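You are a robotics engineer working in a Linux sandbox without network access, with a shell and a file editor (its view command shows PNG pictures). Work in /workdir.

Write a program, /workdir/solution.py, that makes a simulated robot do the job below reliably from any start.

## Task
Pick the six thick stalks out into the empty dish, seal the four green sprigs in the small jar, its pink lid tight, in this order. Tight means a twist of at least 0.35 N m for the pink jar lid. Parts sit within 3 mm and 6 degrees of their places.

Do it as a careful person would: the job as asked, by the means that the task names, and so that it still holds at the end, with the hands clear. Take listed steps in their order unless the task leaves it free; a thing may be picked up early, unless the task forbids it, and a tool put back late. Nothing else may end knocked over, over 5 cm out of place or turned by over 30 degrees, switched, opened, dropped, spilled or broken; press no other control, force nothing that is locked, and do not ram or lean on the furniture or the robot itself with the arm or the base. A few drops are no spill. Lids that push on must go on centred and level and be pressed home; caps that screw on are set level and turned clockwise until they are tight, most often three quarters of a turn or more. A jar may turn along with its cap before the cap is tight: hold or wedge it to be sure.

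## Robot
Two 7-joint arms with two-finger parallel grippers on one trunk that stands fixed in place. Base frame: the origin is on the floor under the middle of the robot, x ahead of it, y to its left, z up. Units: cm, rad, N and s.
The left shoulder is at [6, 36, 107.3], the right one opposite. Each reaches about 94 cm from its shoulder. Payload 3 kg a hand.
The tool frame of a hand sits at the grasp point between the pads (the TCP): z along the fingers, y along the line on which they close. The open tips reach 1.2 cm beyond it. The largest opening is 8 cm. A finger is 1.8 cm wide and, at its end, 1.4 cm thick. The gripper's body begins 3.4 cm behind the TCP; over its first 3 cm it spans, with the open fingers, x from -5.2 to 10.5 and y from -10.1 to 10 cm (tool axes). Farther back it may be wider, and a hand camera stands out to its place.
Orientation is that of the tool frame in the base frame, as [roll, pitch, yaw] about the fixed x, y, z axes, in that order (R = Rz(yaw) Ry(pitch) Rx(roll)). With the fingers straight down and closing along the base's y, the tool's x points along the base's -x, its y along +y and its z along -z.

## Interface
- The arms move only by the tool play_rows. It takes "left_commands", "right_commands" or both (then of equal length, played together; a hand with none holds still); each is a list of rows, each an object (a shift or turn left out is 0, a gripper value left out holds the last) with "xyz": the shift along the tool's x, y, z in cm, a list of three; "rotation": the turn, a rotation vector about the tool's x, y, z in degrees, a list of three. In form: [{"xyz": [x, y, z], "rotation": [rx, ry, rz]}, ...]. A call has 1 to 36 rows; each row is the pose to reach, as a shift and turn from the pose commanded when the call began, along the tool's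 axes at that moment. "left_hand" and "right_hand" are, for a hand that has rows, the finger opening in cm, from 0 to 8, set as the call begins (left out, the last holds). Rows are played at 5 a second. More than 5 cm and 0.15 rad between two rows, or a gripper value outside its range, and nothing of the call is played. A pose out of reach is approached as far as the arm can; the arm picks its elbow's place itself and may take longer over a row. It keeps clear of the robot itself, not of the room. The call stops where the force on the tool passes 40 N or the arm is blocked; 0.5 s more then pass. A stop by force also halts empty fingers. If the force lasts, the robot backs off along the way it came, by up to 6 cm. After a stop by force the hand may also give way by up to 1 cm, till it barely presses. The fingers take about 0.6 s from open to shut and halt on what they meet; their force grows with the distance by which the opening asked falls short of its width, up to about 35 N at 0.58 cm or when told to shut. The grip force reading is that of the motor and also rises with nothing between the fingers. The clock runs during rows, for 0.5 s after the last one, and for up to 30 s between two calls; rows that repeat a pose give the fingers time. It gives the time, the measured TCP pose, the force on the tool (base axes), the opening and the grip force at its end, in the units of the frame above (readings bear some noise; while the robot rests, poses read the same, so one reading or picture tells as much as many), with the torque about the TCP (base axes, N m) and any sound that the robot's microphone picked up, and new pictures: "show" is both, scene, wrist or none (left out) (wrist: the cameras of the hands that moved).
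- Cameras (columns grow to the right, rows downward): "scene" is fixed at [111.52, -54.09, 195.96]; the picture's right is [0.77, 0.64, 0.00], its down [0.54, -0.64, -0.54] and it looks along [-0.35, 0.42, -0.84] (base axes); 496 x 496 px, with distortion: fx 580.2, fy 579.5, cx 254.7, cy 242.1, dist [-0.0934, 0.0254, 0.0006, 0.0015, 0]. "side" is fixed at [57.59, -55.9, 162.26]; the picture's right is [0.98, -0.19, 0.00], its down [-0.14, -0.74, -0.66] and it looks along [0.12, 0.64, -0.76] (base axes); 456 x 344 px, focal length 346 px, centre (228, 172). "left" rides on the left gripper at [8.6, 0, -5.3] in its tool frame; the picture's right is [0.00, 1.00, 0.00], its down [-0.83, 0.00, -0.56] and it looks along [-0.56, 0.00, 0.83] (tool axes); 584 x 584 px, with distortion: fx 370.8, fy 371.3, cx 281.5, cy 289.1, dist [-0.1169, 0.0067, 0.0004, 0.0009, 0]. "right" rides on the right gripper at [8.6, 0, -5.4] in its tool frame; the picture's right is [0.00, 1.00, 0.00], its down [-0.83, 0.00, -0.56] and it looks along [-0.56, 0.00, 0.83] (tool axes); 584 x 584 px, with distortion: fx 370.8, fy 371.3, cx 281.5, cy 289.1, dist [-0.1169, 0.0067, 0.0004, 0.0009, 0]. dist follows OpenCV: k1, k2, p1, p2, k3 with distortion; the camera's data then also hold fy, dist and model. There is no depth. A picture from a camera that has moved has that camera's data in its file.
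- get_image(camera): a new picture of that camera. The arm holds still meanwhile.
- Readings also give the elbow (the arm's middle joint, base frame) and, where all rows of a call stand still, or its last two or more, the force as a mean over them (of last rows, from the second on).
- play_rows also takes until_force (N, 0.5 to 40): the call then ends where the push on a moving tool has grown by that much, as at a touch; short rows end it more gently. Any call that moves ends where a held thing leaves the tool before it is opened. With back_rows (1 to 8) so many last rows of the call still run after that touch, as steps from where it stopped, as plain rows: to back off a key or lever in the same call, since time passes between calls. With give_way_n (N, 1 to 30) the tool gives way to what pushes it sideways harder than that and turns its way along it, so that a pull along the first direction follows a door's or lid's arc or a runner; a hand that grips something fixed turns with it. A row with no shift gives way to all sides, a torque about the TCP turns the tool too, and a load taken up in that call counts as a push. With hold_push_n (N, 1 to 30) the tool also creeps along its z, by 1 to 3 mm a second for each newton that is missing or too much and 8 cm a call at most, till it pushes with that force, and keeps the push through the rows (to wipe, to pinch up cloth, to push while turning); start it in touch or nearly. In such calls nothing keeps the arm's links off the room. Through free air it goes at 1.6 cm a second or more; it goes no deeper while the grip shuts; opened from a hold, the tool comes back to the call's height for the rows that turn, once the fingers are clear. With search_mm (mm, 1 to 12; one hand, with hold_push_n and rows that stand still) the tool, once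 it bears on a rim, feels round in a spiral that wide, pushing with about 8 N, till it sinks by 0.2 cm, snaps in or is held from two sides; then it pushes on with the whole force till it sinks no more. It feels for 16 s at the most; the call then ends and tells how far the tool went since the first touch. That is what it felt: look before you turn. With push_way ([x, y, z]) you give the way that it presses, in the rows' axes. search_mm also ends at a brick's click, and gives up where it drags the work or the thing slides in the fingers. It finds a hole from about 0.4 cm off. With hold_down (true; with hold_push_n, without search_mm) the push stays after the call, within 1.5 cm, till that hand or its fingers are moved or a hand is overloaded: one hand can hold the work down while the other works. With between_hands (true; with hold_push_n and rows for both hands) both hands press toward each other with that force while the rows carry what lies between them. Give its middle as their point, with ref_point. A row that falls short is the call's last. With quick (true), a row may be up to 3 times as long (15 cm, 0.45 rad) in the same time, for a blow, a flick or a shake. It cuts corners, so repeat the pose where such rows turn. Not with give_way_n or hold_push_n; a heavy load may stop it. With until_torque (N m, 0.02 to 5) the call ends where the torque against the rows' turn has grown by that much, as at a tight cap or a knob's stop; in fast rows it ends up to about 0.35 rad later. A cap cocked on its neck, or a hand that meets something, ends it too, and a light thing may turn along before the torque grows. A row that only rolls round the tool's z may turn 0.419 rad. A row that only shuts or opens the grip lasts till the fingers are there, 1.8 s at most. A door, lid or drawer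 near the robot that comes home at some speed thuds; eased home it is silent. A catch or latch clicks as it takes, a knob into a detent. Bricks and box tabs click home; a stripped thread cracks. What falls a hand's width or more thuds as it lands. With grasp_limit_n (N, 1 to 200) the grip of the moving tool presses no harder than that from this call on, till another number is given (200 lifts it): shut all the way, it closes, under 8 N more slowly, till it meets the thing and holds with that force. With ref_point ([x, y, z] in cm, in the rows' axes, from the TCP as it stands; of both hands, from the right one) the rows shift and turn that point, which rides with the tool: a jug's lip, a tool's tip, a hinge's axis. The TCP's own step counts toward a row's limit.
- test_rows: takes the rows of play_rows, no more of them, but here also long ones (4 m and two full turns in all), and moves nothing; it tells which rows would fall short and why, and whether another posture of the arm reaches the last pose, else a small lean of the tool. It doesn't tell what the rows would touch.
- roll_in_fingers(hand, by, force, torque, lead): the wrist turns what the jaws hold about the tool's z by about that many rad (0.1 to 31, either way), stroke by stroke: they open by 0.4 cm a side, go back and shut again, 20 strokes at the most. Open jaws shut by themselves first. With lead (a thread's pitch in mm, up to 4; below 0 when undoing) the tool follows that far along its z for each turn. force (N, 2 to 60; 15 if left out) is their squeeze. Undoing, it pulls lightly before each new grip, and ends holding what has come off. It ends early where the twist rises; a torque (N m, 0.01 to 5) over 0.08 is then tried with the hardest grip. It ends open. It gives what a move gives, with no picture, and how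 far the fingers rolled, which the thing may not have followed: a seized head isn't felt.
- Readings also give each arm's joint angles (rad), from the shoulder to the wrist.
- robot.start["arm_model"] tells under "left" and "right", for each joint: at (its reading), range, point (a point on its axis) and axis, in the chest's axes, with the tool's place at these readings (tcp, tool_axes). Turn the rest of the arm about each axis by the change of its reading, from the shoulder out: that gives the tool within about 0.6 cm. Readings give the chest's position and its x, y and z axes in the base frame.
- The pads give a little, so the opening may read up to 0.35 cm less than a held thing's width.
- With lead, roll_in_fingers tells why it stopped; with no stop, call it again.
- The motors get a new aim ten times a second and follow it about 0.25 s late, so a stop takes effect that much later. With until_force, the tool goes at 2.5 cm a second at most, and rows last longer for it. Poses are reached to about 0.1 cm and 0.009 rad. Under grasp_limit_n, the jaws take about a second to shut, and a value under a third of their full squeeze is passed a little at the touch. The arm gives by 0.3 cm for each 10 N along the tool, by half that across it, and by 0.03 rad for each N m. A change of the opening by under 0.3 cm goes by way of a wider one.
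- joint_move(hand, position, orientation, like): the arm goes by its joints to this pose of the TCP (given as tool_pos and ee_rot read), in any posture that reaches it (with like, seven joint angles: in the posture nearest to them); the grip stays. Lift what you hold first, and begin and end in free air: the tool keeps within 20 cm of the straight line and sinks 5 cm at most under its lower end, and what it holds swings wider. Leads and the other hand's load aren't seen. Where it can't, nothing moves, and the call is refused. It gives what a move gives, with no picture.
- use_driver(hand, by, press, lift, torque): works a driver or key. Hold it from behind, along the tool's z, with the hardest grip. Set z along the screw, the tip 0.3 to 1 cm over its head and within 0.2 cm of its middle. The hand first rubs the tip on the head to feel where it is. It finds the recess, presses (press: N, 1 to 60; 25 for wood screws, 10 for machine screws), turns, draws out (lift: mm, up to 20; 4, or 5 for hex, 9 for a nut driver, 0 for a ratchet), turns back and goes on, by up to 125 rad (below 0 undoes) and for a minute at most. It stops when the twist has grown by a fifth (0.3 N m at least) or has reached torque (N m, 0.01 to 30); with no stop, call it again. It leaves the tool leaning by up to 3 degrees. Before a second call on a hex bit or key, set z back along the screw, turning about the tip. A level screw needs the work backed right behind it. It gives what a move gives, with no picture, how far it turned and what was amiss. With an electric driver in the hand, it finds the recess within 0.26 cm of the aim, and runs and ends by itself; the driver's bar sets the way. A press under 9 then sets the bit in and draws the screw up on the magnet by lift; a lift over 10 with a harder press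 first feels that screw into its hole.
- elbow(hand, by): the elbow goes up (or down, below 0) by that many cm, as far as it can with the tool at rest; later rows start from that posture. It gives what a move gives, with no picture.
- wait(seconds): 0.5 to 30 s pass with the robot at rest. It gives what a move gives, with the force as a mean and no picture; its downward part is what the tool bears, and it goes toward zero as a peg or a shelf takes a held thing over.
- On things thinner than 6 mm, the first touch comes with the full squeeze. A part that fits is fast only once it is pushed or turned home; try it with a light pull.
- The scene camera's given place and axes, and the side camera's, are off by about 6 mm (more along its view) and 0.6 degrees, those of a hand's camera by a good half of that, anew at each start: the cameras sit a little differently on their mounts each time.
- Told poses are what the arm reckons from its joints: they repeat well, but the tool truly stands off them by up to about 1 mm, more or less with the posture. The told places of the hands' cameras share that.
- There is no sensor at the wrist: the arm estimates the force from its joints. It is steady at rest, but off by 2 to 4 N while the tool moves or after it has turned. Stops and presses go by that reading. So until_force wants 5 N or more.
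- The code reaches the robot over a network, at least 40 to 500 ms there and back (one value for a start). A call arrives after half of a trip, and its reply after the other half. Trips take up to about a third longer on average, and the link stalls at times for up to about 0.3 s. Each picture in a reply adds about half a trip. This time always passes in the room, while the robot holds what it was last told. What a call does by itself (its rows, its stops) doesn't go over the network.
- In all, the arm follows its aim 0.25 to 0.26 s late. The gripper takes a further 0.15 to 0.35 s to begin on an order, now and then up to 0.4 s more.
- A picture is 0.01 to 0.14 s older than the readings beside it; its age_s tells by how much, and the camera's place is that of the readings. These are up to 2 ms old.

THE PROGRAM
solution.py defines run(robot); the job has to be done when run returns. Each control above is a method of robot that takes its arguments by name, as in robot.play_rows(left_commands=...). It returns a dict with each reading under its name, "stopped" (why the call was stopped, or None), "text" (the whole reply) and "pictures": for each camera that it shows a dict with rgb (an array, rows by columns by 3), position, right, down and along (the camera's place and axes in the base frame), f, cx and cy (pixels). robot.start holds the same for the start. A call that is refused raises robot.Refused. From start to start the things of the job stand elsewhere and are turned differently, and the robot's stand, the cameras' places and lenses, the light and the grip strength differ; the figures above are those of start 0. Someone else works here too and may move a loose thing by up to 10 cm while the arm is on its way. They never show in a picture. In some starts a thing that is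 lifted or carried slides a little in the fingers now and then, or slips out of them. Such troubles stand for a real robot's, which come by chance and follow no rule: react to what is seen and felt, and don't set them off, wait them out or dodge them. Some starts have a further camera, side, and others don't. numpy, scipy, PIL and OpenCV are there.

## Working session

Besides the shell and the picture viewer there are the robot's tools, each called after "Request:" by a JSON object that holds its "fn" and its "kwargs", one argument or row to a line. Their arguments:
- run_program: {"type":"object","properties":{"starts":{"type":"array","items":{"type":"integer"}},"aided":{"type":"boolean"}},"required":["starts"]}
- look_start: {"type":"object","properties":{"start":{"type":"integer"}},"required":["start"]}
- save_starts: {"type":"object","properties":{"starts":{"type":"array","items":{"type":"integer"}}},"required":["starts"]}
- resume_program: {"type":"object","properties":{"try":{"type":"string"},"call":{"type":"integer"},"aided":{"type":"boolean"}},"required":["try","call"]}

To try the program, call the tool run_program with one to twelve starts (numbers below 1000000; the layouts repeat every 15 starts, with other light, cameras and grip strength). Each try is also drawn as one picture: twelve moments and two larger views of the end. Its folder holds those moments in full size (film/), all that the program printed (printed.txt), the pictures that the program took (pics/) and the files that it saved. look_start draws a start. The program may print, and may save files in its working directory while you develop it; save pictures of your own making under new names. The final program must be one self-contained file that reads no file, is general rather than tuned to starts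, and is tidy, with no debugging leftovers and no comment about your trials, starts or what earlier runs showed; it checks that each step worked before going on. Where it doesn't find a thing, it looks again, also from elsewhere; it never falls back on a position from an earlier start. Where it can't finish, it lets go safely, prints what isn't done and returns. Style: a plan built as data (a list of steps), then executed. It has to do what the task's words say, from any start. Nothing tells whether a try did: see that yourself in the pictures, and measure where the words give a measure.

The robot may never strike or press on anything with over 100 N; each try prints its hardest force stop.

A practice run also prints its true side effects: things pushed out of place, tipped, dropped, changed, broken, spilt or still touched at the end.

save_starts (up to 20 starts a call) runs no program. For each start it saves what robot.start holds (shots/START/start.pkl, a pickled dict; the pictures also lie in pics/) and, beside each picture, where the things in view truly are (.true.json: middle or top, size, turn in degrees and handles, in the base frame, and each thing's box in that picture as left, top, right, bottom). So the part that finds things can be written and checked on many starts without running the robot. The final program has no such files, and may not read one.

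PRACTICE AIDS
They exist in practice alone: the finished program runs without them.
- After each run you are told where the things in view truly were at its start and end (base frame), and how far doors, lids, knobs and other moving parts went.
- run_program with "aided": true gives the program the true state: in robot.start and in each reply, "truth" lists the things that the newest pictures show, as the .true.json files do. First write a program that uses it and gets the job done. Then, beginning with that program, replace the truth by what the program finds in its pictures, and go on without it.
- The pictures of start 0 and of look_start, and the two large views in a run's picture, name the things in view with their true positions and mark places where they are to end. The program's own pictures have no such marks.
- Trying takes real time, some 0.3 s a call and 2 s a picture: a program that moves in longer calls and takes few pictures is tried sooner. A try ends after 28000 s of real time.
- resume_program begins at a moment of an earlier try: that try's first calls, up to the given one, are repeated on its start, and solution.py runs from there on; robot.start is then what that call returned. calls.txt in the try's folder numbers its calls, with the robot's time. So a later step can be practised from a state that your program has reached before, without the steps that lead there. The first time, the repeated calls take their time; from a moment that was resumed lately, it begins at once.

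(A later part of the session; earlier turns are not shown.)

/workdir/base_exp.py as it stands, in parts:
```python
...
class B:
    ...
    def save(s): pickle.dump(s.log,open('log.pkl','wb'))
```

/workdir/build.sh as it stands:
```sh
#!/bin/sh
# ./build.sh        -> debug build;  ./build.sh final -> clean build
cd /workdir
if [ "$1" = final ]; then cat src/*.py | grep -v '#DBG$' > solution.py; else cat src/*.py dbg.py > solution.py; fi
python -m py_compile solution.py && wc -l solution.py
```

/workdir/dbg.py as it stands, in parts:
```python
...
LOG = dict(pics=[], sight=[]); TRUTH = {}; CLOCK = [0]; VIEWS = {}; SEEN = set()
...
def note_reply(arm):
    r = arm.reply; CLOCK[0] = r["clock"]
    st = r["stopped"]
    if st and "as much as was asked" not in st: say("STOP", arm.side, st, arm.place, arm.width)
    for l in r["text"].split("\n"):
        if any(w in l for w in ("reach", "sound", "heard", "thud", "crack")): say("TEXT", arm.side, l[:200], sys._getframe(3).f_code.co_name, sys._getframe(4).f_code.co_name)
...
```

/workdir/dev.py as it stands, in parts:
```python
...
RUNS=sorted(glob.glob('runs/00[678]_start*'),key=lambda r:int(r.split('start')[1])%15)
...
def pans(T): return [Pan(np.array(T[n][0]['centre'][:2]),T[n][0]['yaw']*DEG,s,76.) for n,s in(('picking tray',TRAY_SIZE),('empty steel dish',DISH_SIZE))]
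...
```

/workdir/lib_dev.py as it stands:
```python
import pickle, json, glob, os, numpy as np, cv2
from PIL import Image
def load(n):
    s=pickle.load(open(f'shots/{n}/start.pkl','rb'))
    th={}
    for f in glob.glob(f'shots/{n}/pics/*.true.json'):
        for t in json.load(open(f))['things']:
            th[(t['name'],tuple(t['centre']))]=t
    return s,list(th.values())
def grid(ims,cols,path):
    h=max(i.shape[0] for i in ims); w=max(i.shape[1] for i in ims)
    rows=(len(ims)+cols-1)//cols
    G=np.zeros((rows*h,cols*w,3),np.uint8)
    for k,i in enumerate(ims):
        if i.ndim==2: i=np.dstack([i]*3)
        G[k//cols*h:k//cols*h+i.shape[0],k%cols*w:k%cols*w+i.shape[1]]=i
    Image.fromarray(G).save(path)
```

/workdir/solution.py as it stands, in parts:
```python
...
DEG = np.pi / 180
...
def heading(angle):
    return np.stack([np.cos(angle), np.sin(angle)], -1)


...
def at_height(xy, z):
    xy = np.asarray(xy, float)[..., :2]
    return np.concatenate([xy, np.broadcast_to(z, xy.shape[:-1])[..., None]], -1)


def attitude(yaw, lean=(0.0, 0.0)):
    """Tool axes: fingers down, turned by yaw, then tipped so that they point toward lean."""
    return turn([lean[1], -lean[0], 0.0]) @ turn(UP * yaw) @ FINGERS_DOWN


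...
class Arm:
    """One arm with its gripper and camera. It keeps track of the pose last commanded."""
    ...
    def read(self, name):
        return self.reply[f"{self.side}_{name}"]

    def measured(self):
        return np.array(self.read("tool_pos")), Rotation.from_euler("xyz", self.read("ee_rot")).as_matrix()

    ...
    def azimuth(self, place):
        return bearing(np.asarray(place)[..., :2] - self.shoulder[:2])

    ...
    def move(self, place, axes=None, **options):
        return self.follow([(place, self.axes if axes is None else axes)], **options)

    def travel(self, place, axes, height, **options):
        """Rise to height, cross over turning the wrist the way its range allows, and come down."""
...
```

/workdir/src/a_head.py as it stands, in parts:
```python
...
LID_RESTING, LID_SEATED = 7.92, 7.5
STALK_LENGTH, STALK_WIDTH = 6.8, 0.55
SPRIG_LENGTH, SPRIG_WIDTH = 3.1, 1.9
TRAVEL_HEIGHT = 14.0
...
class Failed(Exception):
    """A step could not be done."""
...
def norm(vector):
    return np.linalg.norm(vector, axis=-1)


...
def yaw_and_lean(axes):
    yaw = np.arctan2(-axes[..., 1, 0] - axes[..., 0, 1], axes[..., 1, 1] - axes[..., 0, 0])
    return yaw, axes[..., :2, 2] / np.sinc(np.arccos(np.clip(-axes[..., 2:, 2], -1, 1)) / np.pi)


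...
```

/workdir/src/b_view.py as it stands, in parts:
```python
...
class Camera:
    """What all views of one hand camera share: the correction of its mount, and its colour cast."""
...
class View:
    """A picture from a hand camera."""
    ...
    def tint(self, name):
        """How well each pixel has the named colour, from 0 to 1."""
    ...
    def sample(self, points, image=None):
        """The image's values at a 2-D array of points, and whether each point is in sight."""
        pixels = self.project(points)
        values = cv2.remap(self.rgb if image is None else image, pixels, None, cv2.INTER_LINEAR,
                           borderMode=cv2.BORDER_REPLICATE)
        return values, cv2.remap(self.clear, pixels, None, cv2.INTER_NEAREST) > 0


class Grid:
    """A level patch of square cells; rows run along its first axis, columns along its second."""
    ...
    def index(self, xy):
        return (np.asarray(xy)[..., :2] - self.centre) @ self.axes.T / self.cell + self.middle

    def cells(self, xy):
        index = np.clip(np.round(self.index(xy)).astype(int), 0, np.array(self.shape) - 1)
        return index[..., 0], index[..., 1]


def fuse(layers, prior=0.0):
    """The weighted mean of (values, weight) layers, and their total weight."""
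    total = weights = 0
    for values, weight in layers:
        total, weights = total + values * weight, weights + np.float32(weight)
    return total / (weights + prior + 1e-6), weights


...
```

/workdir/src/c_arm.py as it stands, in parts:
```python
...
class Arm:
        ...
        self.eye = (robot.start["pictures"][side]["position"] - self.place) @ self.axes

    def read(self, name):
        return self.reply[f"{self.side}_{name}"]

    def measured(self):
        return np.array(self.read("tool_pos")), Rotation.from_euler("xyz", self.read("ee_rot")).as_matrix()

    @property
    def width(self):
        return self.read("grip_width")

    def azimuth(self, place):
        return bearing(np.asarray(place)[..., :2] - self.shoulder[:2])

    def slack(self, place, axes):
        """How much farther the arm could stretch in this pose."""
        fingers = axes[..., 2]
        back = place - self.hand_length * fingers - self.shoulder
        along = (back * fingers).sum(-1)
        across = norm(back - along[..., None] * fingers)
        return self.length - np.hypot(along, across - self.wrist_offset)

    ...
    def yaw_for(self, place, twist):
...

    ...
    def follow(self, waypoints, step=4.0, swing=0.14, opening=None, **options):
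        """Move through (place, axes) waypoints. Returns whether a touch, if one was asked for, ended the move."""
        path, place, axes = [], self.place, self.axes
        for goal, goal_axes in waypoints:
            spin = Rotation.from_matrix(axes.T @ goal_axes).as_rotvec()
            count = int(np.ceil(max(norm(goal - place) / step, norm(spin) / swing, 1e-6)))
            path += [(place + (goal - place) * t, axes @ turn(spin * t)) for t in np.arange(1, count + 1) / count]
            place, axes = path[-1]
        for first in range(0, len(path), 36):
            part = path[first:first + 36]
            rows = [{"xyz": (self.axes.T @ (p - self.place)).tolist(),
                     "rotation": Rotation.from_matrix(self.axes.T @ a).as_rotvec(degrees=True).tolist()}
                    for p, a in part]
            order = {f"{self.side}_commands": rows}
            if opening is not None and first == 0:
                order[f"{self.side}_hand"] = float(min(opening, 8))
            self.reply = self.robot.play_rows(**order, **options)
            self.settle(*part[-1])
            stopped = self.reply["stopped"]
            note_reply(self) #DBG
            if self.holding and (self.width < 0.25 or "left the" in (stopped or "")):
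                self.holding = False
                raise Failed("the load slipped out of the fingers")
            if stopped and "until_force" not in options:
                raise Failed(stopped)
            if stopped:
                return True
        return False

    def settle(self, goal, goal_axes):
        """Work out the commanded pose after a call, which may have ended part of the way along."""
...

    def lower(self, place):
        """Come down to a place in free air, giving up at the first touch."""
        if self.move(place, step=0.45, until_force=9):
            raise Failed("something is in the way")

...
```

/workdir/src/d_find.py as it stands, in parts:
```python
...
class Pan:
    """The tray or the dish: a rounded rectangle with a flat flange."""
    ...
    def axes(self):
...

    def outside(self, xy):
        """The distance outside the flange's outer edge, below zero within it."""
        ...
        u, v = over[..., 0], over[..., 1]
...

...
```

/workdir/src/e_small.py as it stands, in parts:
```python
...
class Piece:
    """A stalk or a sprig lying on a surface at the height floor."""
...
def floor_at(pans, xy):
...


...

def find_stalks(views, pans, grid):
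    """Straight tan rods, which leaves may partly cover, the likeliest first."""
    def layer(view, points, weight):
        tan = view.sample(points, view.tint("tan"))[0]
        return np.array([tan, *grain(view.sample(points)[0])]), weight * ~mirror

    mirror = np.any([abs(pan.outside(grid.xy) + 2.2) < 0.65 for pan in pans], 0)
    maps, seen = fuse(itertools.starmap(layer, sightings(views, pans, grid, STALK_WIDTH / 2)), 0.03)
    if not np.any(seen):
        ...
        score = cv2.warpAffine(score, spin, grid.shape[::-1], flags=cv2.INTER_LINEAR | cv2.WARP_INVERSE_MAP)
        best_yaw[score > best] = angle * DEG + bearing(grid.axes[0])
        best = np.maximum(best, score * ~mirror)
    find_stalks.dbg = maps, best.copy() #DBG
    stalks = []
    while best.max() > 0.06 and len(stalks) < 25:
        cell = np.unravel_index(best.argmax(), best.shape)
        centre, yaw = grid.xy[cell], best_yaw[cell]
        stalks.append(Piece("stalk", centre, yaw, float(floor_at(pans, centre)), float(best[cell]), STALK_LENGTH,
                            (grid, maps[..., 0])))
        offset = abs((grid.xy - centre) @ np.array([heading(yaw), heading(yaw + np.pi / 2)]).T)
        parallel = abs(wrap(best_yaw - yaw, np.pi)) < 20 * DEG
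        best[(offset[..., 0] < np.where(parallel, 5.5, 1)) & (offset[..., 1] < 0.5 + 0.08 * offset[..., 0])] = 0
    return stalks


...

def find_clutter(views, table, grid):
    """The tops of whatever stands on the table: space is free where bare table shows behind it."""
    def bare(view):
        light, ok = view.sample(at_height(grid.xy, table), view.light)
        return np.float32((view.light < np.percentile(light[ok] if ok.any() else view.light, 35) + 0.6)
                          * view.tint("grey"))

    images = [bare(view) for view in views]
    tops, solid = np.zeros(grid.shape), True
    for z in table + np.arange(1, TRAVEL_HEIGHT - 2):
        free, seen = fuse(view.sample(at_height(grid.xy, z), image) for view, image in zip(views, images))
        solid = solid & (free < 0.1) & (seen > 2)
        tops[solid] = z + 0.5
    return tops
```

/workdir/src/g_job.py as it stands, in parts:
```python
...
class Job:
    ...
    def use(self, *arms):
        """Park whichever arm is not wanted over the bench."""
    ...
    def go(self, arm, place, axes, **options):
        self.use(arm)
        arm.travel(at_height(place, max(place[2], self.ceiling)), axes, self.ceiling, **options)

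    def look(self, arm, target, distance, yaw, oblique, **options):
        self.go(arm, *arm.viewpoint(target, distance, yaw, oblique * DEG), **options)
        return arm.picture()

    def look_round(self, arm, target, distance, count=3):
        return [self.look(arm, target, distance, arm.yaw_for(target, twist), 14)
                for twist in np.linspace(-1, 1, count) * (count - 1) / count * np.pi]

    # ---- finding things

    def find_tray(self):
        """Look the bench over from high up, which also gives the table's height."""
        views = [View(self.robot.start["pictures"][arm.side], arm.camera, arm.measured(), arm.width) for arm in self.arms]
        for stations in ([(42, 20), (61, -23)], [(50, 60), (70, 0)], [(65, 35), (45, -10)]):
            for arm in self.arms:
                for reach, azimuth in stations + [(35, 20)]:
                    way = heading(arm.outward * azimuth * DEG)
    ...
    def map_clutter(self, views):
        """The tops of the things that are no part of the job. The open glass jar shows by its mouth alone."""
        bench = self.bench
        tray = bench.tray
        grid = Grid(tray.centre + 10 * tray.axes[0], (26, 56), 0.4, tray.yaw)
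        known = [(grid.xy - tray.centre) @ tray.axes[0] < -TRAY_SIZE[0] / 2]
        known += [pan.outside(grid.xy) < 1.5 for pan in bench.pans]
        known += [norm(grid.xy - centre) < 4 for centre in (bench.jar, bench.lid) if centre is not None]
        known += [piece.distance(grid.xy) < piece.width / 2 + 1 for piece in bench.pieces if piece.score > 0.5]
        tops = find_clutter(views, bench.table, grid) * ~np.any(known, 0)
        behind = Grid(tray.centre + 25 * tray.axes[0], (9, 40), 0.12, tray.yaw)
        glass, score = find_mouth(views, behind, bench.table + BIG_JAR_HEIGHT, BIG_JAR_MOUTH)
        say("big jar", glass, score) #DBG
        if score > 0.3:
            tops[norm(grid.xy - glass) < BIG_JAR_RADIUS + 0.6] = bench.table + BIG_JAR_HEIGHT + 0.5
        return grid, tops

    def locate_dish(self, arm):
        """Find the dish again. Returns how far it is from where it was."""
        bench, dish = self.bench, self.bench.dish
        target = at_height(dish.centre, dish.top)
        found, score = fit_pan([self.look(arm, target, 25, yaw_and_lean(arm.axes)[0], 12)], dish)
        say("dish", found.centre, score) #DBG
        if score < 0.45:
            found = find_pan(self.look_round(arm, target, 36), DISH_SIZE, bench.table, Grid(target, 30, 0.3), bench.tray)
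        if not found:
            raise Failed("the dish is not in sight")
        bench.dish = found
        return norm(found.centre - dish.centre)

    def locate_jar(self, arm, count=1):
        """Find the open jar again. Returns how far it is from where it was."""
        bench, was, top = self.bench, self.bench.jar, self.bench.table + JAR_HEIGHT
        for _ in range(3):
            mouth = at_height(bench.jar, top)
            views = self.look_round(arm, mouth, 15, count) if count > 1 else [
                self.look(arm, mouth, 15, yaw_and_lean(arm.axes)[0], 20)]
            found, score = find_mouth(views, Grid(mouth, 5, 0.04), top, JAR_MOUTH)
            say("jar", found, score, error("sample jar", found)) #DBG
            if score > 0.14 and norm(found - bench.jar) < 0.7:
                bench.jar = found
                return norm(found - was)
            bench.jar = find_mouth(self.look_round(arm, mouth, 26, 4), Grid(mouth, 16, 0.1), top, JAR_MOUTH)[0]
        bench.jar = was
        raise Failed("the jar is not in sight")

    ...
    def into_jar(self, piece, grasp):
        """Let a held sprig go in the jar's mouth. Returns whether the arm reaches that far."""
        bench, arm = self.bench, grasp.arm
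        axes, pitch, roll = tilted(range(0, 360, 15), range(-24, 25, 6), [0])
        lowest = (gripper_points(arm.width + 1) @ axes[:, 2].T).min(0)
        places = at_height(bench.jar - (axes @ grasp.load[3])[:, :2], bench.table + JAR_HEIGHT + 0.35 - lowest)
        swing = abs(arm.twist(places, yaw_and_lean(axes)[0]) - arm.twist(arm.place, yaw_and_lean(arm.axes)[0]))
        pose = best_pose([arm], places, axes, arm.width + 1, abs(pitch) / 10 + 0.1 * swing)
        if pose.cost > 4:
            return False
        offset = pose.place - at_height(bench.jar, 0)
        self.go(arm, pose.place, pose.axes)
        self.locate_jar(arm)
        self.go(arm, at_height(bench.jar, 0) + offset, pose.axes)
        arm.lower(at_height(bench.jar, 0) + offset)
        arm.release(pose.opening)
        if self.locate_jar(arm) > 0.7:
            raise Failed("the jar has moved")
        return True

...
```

View /workdir/runs/014_start5/film.png

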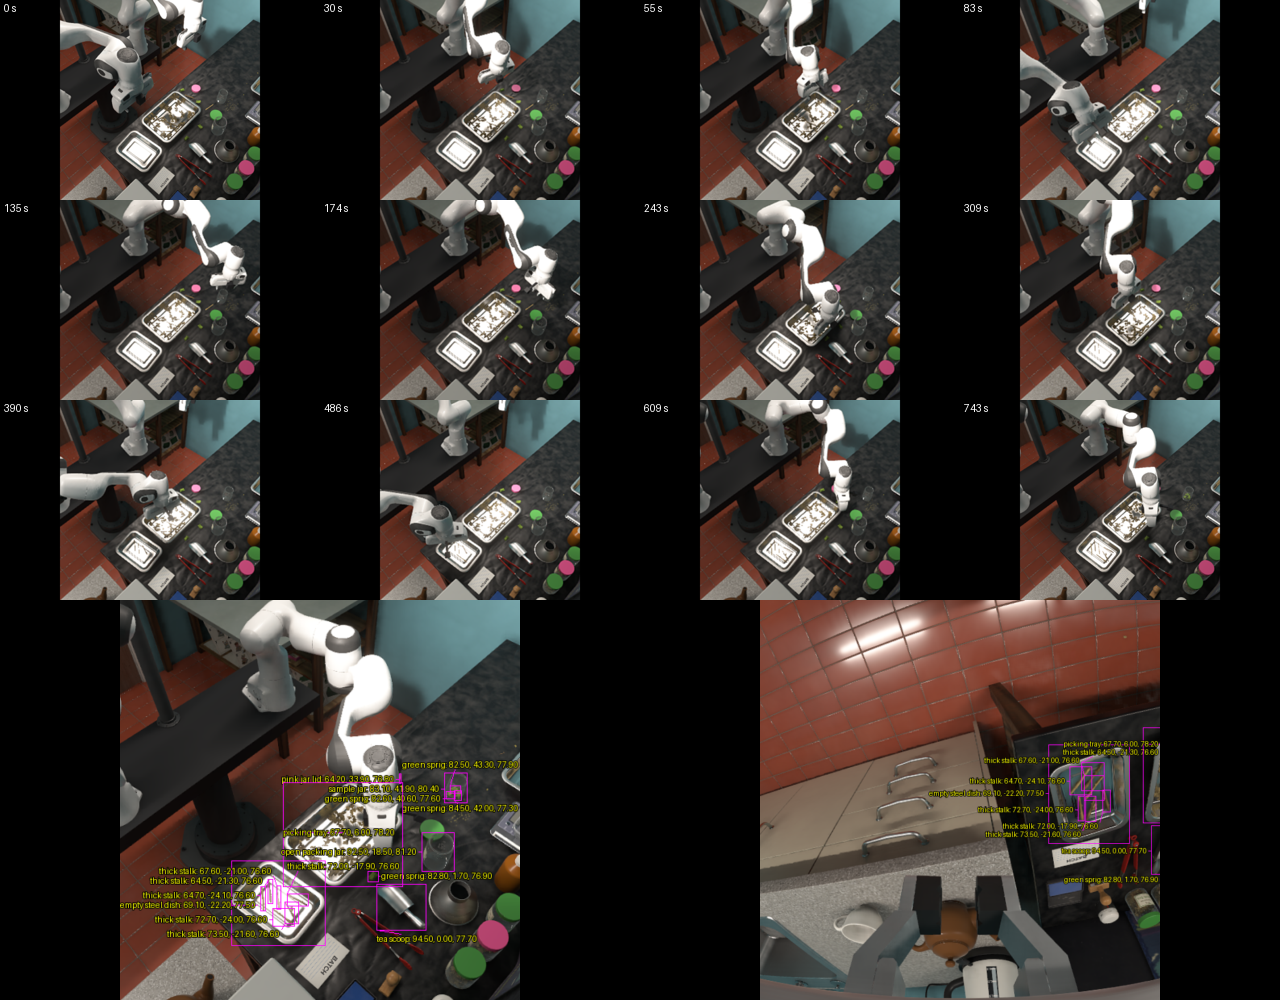

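```bash
cd /workdir
python - <<'EOF'
from dev import *
L=pickle.load(open(RUNS[5]+'/log.pkl','rb'))
for l in L[2:]: print(l['cam'],l['pose'][0],np.array(l['q']))
s=load(5)[0]; print(s['arm_model']['left']['range'],np.array(s['arm_model']['left']['axis']).tolist())
for i in range(20): s=load(i)[0]; print(i,s['left_tool_pos'],s['left_ee_rot'],s['right_tool_pos'],s['right_ee_rot'],s['chest position'])
EOF
cat > exp.py <<'EOF'
def run(robot):
    a=Arm(robot,'left')
    def show(t): print(t,a.reply['clock'],np.round(a.measured()[0],1),a.read('joint angles'),a.read('elbow'),a.reply['stopped'])
    show('start')
    a.move(a.place+[-10,5,15]); show('up')
    q=a.read('joint angles'); t0=time.time()
    a.reply=robot.joint_move(hand='left',position=a.read('tool_pos'),orientation=a.read('ee_rot'),like=[float(a.azimuth(a.place)),abs(q[1]),0,q[3],0,q[5],q[6]]); show('jm'); print(a.reply['text'][:300],time.time()-t0)
    a.place,a.axes=a.measured()
    for r,z in((35,118),(50,112),(58,108)):
      for k in range(2):
        az=24*DEG
        a.travel(at_height(a.shoulder[:2]+r*heading(az),z),attitude(az),102); show('park')
        a.travel(np.array([70,20,90.]),attitude(-2.3*k),90); show('out')
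EOF
cat src/*.py dbg.py exp.py > solution.py; tail -3 runs/014_start5/calls.txt
```

```text
right [ 45.04 -50.02 119.93] [-0.01 -0.34 -0.26  2.05 -0.13  1.62  0.11]
left [ 61.98  12.04 120.02] [ 0.24  0.26  0.18  1.37  0.01  1.64 -0.02]
left [ 44.99  50.09 120.02] [-0.13 -0.33 -0.16  2.05 -0.11  1.62  0.08]
right [ 61.98 -11.98 119.97] [ 0.32  0.26  0.08  1.37  0.04  1.64 -0.04]
right [ 60.63 -21.7   98.55] [ 0.24  0.24  0.01  1.94 -0.    1.15  0.  ]
right [60.54 -3.38 98.48] [ 0.45  0.46  0.1   1.62 -0.04  1.25  0.03]
right [66.53  2.47 88.92] [ 0.4   0.76  0.26  1.43 -0.36  1.03 -1.14]
right [72.7  -4.92 97.78] [ 0.04  0.56  0.46  1.71 -0.6   0.61 -2.46]
right [ 72.67 -21.59  97.75] [-0.17  0.39  0.41  1.95 -0.54  0.49 -2.46]
right [63.42 -1.01 88.49] [ 0.09  0.58  0.49  1.9  -0.65  0.53 -2.41]
left [60.61 15.67 98.46] [ 0.21  0.3   0.16  1.87 -0.05  1.17  0.03]
left [60.74 33.94 98.5 ] [ 0.02  0.2   0.02  2.01  0.    1.12 -0.  ]
left [67.03  9.4  88.84] [ 0.2   0.6   0.27  1.71 -0.37  0.92 -1.1 ]
left [72.81 32.66 97.76] [-0.29  0.35  0.36  2.   -0.5   0.47 -2.48]
left [72.61 16.12 97.88] [-0.12  0.43  0.44  1.89 -0.57  0.53 -2.45]
left [63.37 12.48 88.44] [-0.08  0.45  0.46  2.11 -0.61  0.43 -2.41]
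left [77.78 35.43 93.42] [-0.24  0.6   0.31  1.65 -0.43  0.76 -2.31]
left [82.79 35.76 94.22] [-0.06  0.86  0.1   1.1  -0.09  1.19 -0.99]
left [83.36 39.3  94.22] [ 0.06  0.9  -0.17  1.04  0.14  1.22  0.62]
[[-2.86234, 2.86234], [-1.72788, 1.72788], [-2.86234, 2.86234], [0.10472, 3.03687], [-2.86234, 2.86234], [-0.57596, 3.12414], [-3.64774, 2.07694]] [[0.0, 0.0, -1.0], [0.0, 1.0, 0.0], [0.1612, 0.0, -0.9869], [0.0615, 0.9981, 0.01], [-0.9131, 0.0522, 0.4044], [0.0573, 0.9984, 0.0006], [0.0, -0.0006, 1.0]]
0 [58.76, 30.15, 110.96] [3.142, 0.0, -3.141] [48.4, -18.79, 109.28] [3.141, 0.0, -3.14] [0.0, 0.0, 107.31]
1 [43.04, 29.74, 112.06] [-3.141, 0.0, 3.141] [62.58, -12.97, 112.17] [3.141, -0.002, 3.14] [-0.01, 0.01, 107.29]
2 [34.06, 51.66, 110.09] [-3.141, 0.0, -3.138] [40.38, 7.08, 109.72] [-3.142, -0.002, -3.14] [-0.0, -0.01, 107.29]
3 [55.12, 42.67, 111.57] [3.142, -0.001, 3.142] [57.15, -14.18, 109.06] [-3.141, 0.0, 3.142] [0.0, -0.02, 107.29]
4 [50.32, 29.86, 111.45] [3.142, 0.0, 3.14] [58.6, -16.2, 113.59] [3.141, 0.0, 3.141] [0.01, -0.01, 107.3]
5 [56.23, 32.69, 111.14] [-3.141, 0.0, -3.142] [64.94, -16.12, 113.33] [3.141, -0.002, 3.142] [0.0, 0.01, 107.29]
6 [44.62, 30.95, 113.05] [3.142, 0.002, 3.14] [58.67, -11.79, 110.83] [-3.141, 0.0, -3.141] [-0.01, 0.01, 107.31]
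7 [57.61, 31.23, 104.55] [-3.14, -0.004, 3.141] [58.55, -18.76, 110.28] [-3.142, 0.0, -3.141] [-0.0, 0.01, 107.3]
8 [44.43, 34.51, 105.74] [-3.142, 0.0, 3.141] [40.62, -5.87, 110.67] [-3.141, 0.0, -3.141] [0.0, 0.0, 107.31]
9 [59.93, 31.07, 107.84] [3.141, 0.0, 3.141] [63.44, -23.67, 111.71] [-3.141, 0.0, 3.142] [-0.02, -0.0, 107.31]
10 [43.44, 39.65, 107.94] [-3.141, 0.0, -3.142] [62.59, -4.69, 107.91] [3.141, 0.0, 3.141] [0.0, 0.01, 107.29]
11 [62.55, 27.02, 109.42] [3.141, 0.0, -3.14] [51.62, -21.53, 104.42] [3.141, 0.002, 3.142] [-0.0, 0.0, 107.3]
12 [50.74, 29.79, 105.44] [-3.142, 0.0, 3.141] [55.24, -19.97, 112.27] [-3.141, 0.0, 3.14] [-0.0, 0.0, 107.32]
13 [56.05, 36.36, 112.48] [3.142, 0.0, 3.142] [62.13, -17.28, 110.84] [3.141, 0.0, 3.141] [0.01, 0.01, 107.29]
14 [42.56, 31.51, 108.73] [-3.141, -0.002, -3.142] [40.56, -6.5, 109.51] [-3.142, 0.0, 3.14] [0.01, -0.03, 107.29]
15 [47.63, 25.85, 112.02] [-3.142, -0.002, -3.142] [58.84, -17.95, 109.11] [-3.142, 0.0, -3.141] [0.01, 0.01, 107.3]
16 [57.17, 35.28, 106.91] [3.141, 0.0, 3.141] [59.22, -11.36, 107.94] [-3.141, 0.0, -3.142] [0.01, -0.0, 107.31]
17 [41.01, 42.5, 109.64] [-3.141, 0.0, -3.14] [58.71, 4.01, 110.99] [3.142, 0.0, 3.141] [0.0, 0.01, 107.31]
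18 [46.99, 34.41, 113.55] [3.142, 0.0, -3.141] [56.38, -12.36, 103.88] [-3.142, 0.0, 3.14] [0.01, -0.01, 107.3]
19 [47.82, 29.23, 105.73] [-3.142, 0.001, -3.141] [52.1, -21.18, 112.32] [3.141, 0.001, -3.141] [0.01, 0.0, 107.32]
275 739.6 s play_rows
276 741.8 s play_rows
277 742.9 s play_rows
```

Request:
{"fn": "run_program", "kwargs": {
  "starts": [5]
}}

```text
start 5: the program ran to its end; ended at 61 s after 14 calls; force stops 0; side effects: none; picture: runs/015_start5/film.png
truly, at the start (base frame, cm): empty steel dish middle [69.0, -22.3, 77.5], turned 97.0 degrees; thick stalk middle [79.4, 28.3, 76.3], turned -100.0 degrees; thick stalk middle [65.1, 26.2, 76.3], turned -161.0 degrees; thick stalk middle [71.0, -3.0, 76.6], turned 40.0 degrees; thick stalk middle [62.6, 0.9, 76.6], turned -107.0 degrees; thick stalk middle [70.5, 3.2, 76.6], turned 18.0 degrees; thick stalk middle [54.6, 12.8, 76.3], turned -107.0 degrees; sample jar middle [81.6, 37.7, 80.4], turned -6.0 degrees; green sprig middle [71.9, 26.4, 76.9], turned -142.0 degrees; green sprig middle [83.9, 13.1, 76.9], turned 171.0 degrees; green sprig middle [58.2, 26.7, 76.9], turned 69.0 degrees; green sprig middle [82.8, 1.7, 76.9], turned 94.0 degrees; pink jar lid middle [64.2, 33.9, 76.8], turned -97.0 degrees; picking tray middle [67.5, 6.0, 78.2], turned 0.0 degrees; batch card middle [88.5, -25.0, 76.1], turned -87.0 degrees
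truly, at the end (base frame, cm): empty steel dish middle [69.0, -22.3, 77.5], turned 97.0 degrees; thick stalk middle [79.4, 28.3, 76.3], turned -100.0 degrees; thick stalk middle [65.1, 26.2, 76.3], turned -161.0 degrees; thick stalk middle [71.0, -3.0, 76.6], turned 40.0 degrees; thick stalk middle [62.6, 0.9, 76.6], turned -107.0 degrees; thick stalk middle [70.5, 3.2, 76.6], turned 18.0 degrees; thick stalk middle [54.6, 12.8, 76.3], turned -107.0 degrees; sample jar middle [81.6, 37.7, 80.4], turned -6.0 degrees; green sprig middle [71.9, 26.4, 76.9], turned -142.0 degrees; green sprig middle [83.9, 13.1, 76.9], turned 171.0 degrees; green sprig middle [58.2, 26.7, 76.9], turned 69.0 degrees; green sprig middle [82.8, 1.7, 76.9], turned 94.0 degrees; pink jar lid middle [64.2, 33.9, 76.8], turned -97.0 degrees; picking tray middle [67.5, 6.0, 78.2], turned 0.0 degrees; small screw lid middle [86.0, 26.0, 76.7], turned -90.0 degrees; open packing jar middle [92.5, 18.5, 81.2], turned -75.0 degrees
start 0.0 [ 56.2  32.7 111.1] [0.0, -0.162, 0.063, 2.149, 0.01, 1.154, 0.058] [9.01, 35.49, 139.79] None
up 2.5 [ 46.2  37.7 126.1] [-0.033, -0.473, -0.005, 2.059, -0.003, 1.555, -0.038] [-1.01, 35.79, 139.21] None
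jm 4.3 [ 46.3  37.7 126.1] [-0.033, -0.473, -0.005, 2.061, -0.003, 1.553, -0.038] [-1.01, 35.79, 139.21] None
clock: 4.3
left_tool_pos: [46.26, 37.66, 126.1]
left_ee_rot: [-3.141, 0.0, -3.142]
left_ft_force: [-0.7, -0.2, -0.4]
left_moment: [-0.03, 0.06, -0.11]
left_grip_width: 8.01
left_grasp_force: 0.0
left_joint angles: [-0.033, -0.473, -0.005, 2.061, -0.003, 1.553, -0.038]
left_elbow: [-1.01, 35.79, 139. 1.2473156452178955
park 6.7 [ 38.   50.2 118. ] [-0.229, -0.672, -0.145, 2.409, -0.091, 1.403, 0.091] [-7.2, 34.12, 137.09] None
out 10.9 [70.1 20.1 90. ] [0.115, 0.539, 0.143, 1.772, -0.098, 0.836, 0.305] [28.88, 32.21, 130.2] None
park 16.0 [ 38.   50.2 118.1] [-0.216, -0.677, -0.152, 2.409, -0.099, 1.403, 0.101] [-7.41, 34.3, 137.02] None
out 21.4 [70.  19.9 90. ] [0.222, 0.536, 0.028, 1.768, -0.019, 0.843, -2.046] [28.6, 30.69, 130.3] None
park 27.5 [ 51.6  56.4 111.9] [-0.124, -0.188, -0.281, 2.15, -0.051, 1.168, 0.037] [7.6, 38.51, 139.79] None
out 31.3 [69.9 20.  89.9] [0.262, 0.534, -0.017, 1.772, 0.007, 0.84, 0.246] [28.51, 30.09, 130.29] None
park 35.4 [ 51.7  56.5 111.9] [-0.084, -0.183, -0.319, 2.142, -0.058, 1.173, 0.042] [7.7, 38.7, 139.81] None
out 41.0 [69.8 20.  89.9] [0.194, 0.532, 0.058, 1.778, -0.042, 0.834, -2.03] [28.58, 31.08, 130.4] None
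park 47.0 [ 59.   59.6 107.9] [-0.072, 0.099, -0.36, 1.929, 0.04, 1.122, -0.028] [16.62, 39.7, 138.0] None
out 50.7 [70.1 20.  89.9] [0.318, 0.539, -0.082, 1.768, 0.056, 0.841, 0.216] [28.29, 29.4, 130.18] None
park 54.8 [ 59.   59.7 108. ] [-0.058, 0.101, -0.375, 1.925, 0.04, 1.126, -0.033] [16.59, 39.59, 138.01] None
out 60.4 [70.2 20.  90.1] [0.15, 0.538, 0.106, 1.768, -0.072, 0.838, -2.011] [28.78, 31.71, 130.31] None
```

```bash
cd /workdir && cat >> dev.py <<'EOF'
def say(*a): print(*a)
def full(r):
    r=glob.glob('runs/'+r+'*')[0] if not r.startswith('runs') else r
    L=pickle.load(open(r+'/meta.pkl','rb')); fs=[f for f in sorted(glob.glob(r+'/pics/*.png'),key=lambda f:int(os.path.basename(f).split('_')[0])) if '/000_' not in f]
    assert len(fs)==len(L['pics']),(len(fs),len(L['pics']))
    C={k:Camera(*v) for k,v in L['cams'].items()}
    import functools
    @functools.lru_cache(40)
    def view(i):
        l=L['pics'][i]; v=View(dict(l['pic'],rgb=np.array(Image.open(fs[i]).convert('RGB'))),C[l['cam']],l['pose'],l['width']); v.l=l; v.i=i
        v.pans=l['pans'] and [Pan(*p) for p in l['pans']]; return v
    L['view']=view; L['idx']=lambda *tags:[i for i,l in enumerate(L['pics']) if all(t in l['tags'] for t in tags)]
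    return L
def sheet(L,idx,size=300,cols=6,path='v/a.png'):
    ims=[]
    for i in idx:
        v=L['view'](i); im=cv2.resize(v.rgb,(size,size),interpolation=cv2.INTER_AREA); cv2.putText(im,'%d t%d %s'%(i,v.l['clock'],[t for t in v.l['tags'] if 'look' not in t and '<' not in t][0]),(3,14),0,.45,(0,255,255)); ims.append(im)
    grid(ims,cols,path)
EOF
python - <<'EOF'
from dev import *
L=full('014'); V=[L['view'](i) for i in L['idx']('survey')]
sheet(L,L['idx']('into_jar')+[i for i in L['idx']('pick') if L['pics'][i]['tags'][0]=='pick'][6:12])
tr=V[0].pans[0]; g=Grid(tr.centre+10*tr.axes[0],(26,56),.4,tr.yaw)
H=find_clutter(V,76,g)
rgb=fuse((np.float32(s[0]),s[1][...,None]) for s in (v.sample(at_height(g.xy,77)) for v in V))[0]
h=cv2.applyColorMap(np.uint8(np.clip(H-76,0,12)*21),cv2.COLORMAP_JET)[...,::-1]
a=np.array(Image.open('v/a.png')); b=cv2.resize(np.hstack([np.uint8(rgb),h]),(1800,420),interpolation=0)
Image.fromarray(np.vstack([a,b])).save('v/a.png')
EOF
```

```text
(no output)
```

View /workdir/v/a.png

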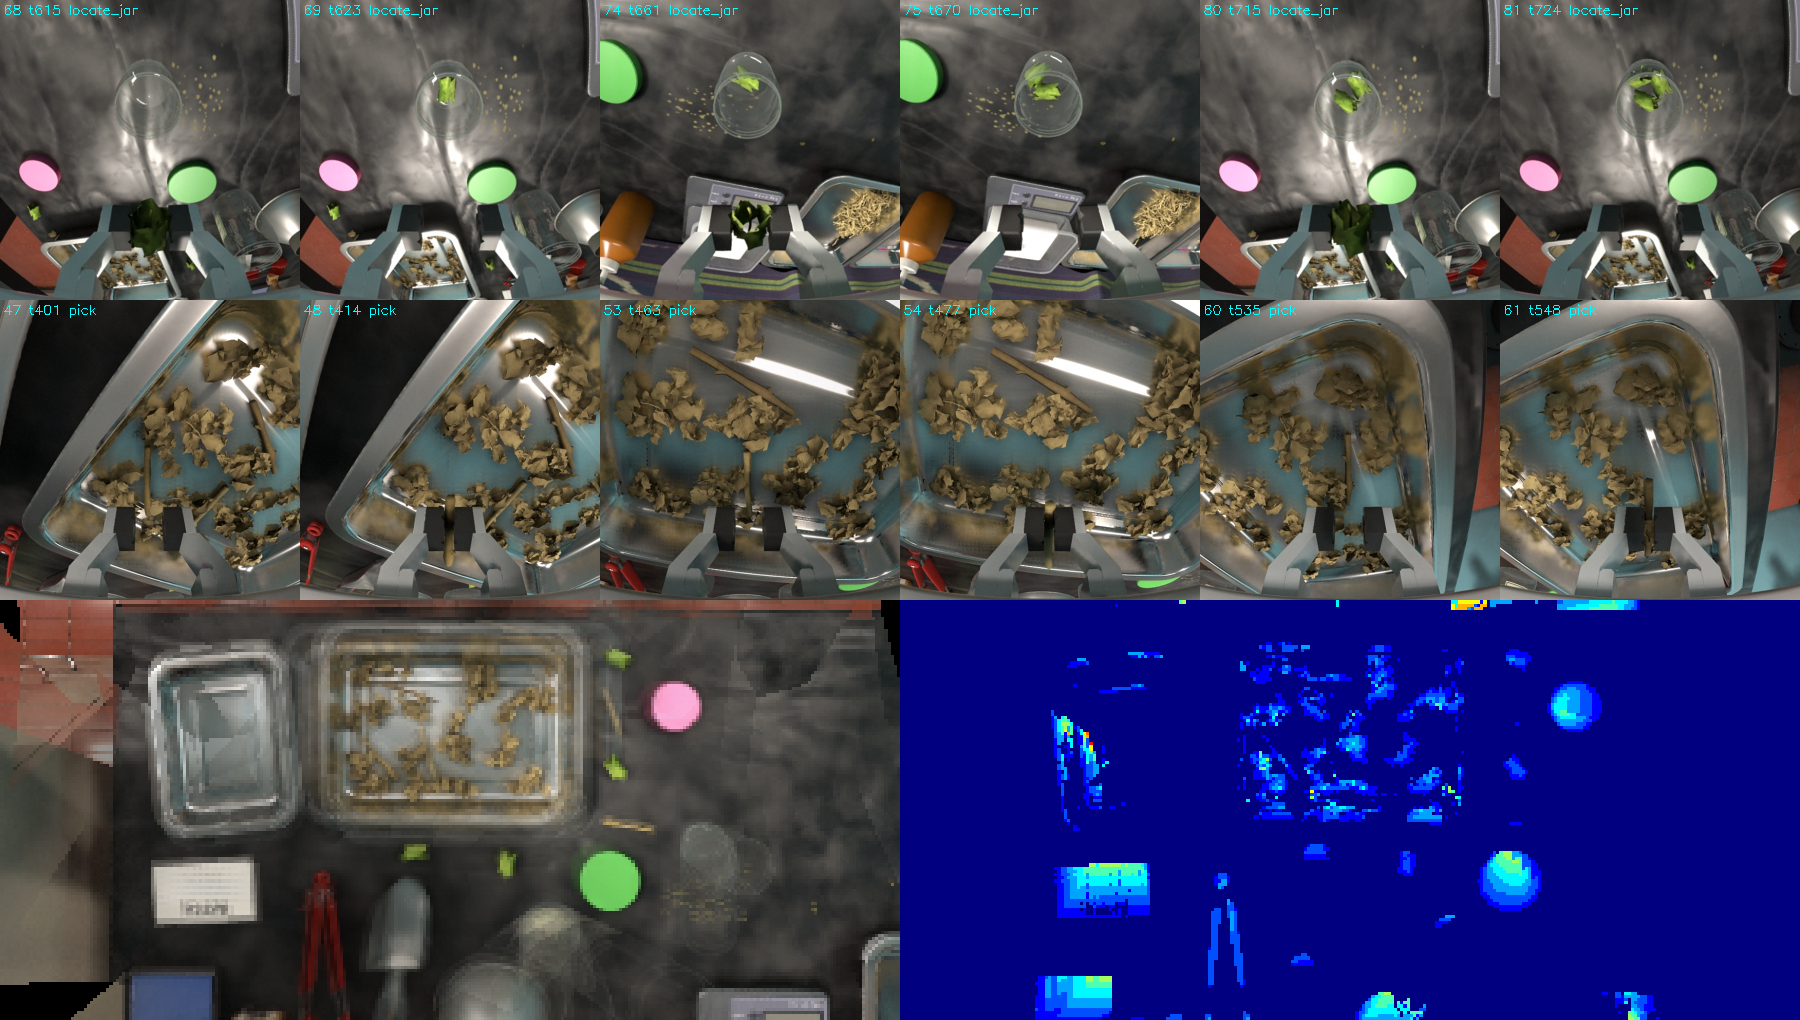

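```bash
cd /workdir && cat > ed.py <<'EOF'
def sub(f,*pairs):
    f='/workdir/'+(f if '.' in f else __import__('glob').glob('src/'+f+'*')[0]); s=open(f).read()
    for a,b in zip(pairs[::2],pairs[1::2]):
        if isinstance(a,tuple):
            i=s.index(a[0]); j=s.index(a[1],i+1) if a[1] else len(s); s=s[:i]+b+s[j:]
        else:
            assert s.count(a)==1,(s.count(a),a); s=s.replace(a,b)
    open(f,'w').write(s)
EOF
python - <<'EOF'
from ed import sub
sub('e',("def find_clutter",None),'''def find_clutter(views, table, grid, unknown):
    """The tops of whatever stands on the unknown cells: space is free where bare table shows behind it."""
    def bare(view):
        light, ok = view.sample(at_height(grid.xy, table), view.light)
        usual = np.percentile(light[ok & unknown] if (ok & unknown).any() else view.light, 40)
        return np.float32((view.light < usual + 0.45) * view.tint("grey"))

    images = [bare(view) for view in views]
    tops, solid = np.zeros(grid.shape), unknown
    for z in table + np.arange(0.5, TRAVEL_HEIGHT - 2, 0.5):
        free, seen = fuse(view.sample(at_height(grid.xy, z), image) for view, image in zip(views, images))
        solid = solid & (free < (0.3 if z < table + 2 else 0.08)) & (seen > 2)
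        tops[solid] = z
    labels, count = ndimage.label(ndimage.binary_opening(tops > table + 1))
    return np.array([0] + [np.percentile(tops[labels == k], 20) + 0.3 for k in range(1, count + 1)])[labels]
''',
'''        stalks.append(Piece("stalk", centre, yaw, float(floor_at(pans, centre)), float(best[cell]), STALK_LENGTH,
                            (grid, maps[..., 0])))
''','''        stalks.append(trimmed(Piece("stalk", centre, yaw, float(floor_at(pans, centre)), float(best[cell]),
                                    STALK_LENGTH, (grid, maps[..., 0]))))
''',
'''def find_stalks''','''def trimmed(stalk):
    """The stalk with the middle and the length that its ends give, if both lie bare."""
    grid, tan = stalk.leaves
    steps = np.arange(-110, 111) * 0.05
    line = stalk.centre + steps[:, None] * heading(stalk.yaw)
    band = line + np.linspace(-0.2, 0.2, 5)[:, None, None] * heading(stalk.yaw + np.pi / 2)
    runs = ndimage.label(tan[grid.cells(band)].max(0) > 0.45)[0]
    run = steps[runs == runs[110]]
    if not runs[110] or not 6.0 < np.ptp(run) < 7.7:
        return stalk
    return replace(stalk, centre=stalk.centre + run.mean() * heading(stalk.yaw), length=np.ptp(run))


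def find_stalks''')
sub('a',"STALK_WIDTH = 6.8,","STALK_WIDTH = 7.0,")
sub('g',"find_clutter(views, bench.table, grid) * ~np.any(known, 0)","find_clutter(views, bench.table, grid, ~np.any(known, 0))",
("    def look_round","    # ---- finding"),'''    def look_round(self, arm, target, distance, count=3):
        twists = np.linspace(-1, 1, count) * (count - 1) / count * np.pi
        return [self.look(arm, target, distance, arm.yaw_for(target, twist), 14)
                for twist in (twists if arm.twist(arm.place, arm.yaw) < 0 else -twists)]

''',
"self.look(arm, target, 25, yaw_and_lean(arm.axes)[0], 12)","self.look(arm, target, 25, arm.yaw, 12)",
"self.look(arm, mouth, 15, yaw_and_lean(arm.axes)[0], 20)","self.look(arm, mouth, 15, arm.yaw, 20)",
"arm.twist(arm.place, yaw_and_lean(arm.axes)[0])","arm.twist(arm.place, arm.yaw)",
"score > 0.14 and","score > 0.09 and",
"""        self.use(arm)
        arm.travel(at""","""        self.use(arm)
        arm.untangle(self.ceiling + 10)
        arm.travel(at""")
sub('c','''    def azimuth(''','''    @property
    def yaw(self):
        return yaw_and_lean(self.axes)[0]

    def azimuth(''',
'''            if stopped:
                return True
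''','''            if stopped:
                return True
            if norm(self.place - part[-1][0]) > 0.9:
                raise Failed("the arm fell short")
''',
'''    def lower(''','''    def untangle(self, height):
        """If the elbow or the forearm has wandered round, rise and go back to the plain posture."""
        joints = self.read("joint angles")
        if max(abs(joints[0] + self.azimuth(self.place)), abs(joints[2]), abs(joints[4]) - 0.6) < 1.2:
            return
        place = at_height(self.shoulder[:2] + 62 * heading(self.azimuth(self.place)), height)
        axes = attitude(self.yaw_for(place, np.clip(self.twist(self.place, self.yaw), -1.5, 1.5)))
        self.move(at_height(self.place, max(self.place[2], height - 9)))
        self.reply = self.robot.joint_move(
            hand=self.side, position=place.tolist(), orientation=Rotation.from_matrix(axes).as_euler("xyz").tolist(),
            like=[-float(self.azimuth(place)), 0.4, 0.0, 1.7, 0.0, 1.0, float(np.clip(joints[6], -1.5, 1.5))])
        self.place, self.axes = self.measured()
        say("UNTANGLE", joints, self.read("joint angles"), self.reply["stopped"]) #DBG

    def lower(''')
sub('dbg.py','''    st = r["stopped"]
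''','''    st = r["stopped"]
    LOG.setdefault("q", []).append((CLOCK[0], arm.side, arm.place, arm.read("joint angles"), float(arm.slack(arm.place, arm.axes)), arm.read("ft_force"), arm.width, sys._getframe(2).f_code.co_name, sys._getframe(3).f_code.co_name))
''')
EOF
python - <<'EOF'
from dev import *
L=full('014'); V=[L['view'](i) for i in L['idx']('survey')]
tr=V[0].pans[0]; g=Grid(tr.centre+10*tr.axes[0],(26,56),.4,tr.yaw); P=L['view'](40).pans
H=find_clutter(V,76,g,(P[0].outside(g.xy)>1.5)&(P[1].outside(g.xy)>1.5)&(g.xy[...,0]>56))
lab,n=ndimage.label(H>0)
for k in range(1,n+1): print(g.xy[lab==k].mean(0),(lab==k).sum()*.16,H[lab==k].max())
EOF
./build.sh
```

```text
[58.25 26.68] 5.12 77.8
[64.25 33.84] 32.32 77.8
[71.96 26.46] 5.44 77.8
[80.87 35.84] 4.16 77.8
[82.52  1.48] 4.64 77.8
[83.94 13.02] 4.8 77.8
[85.94 25.94] 46.72 77.8
[ 87.66 -24.74] 77.28 77.8
[ 86.25 -10.16] 1.92 77.8
[88.98  0.81] 5.92 77.8
[89.05 -9.15] 0.8 78.6
[ 91.56 -10.77] 6.24 77.8
[92.44 -8.54] 5.92 78.3
[91.4  17.27] 3.68 77.8
[94.67  0.55] 15.84 77.8
[96.84 -7.9 ] 2.24 78.3
[ 98.46 -11.49] 2.24 77.8
[101.25  11.6 ] 44.480000000000004 78.8
[101.11 -28.46] 46.4 78.3
[101.77  40.38] 18.88 79.3
1506 solution.py
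```

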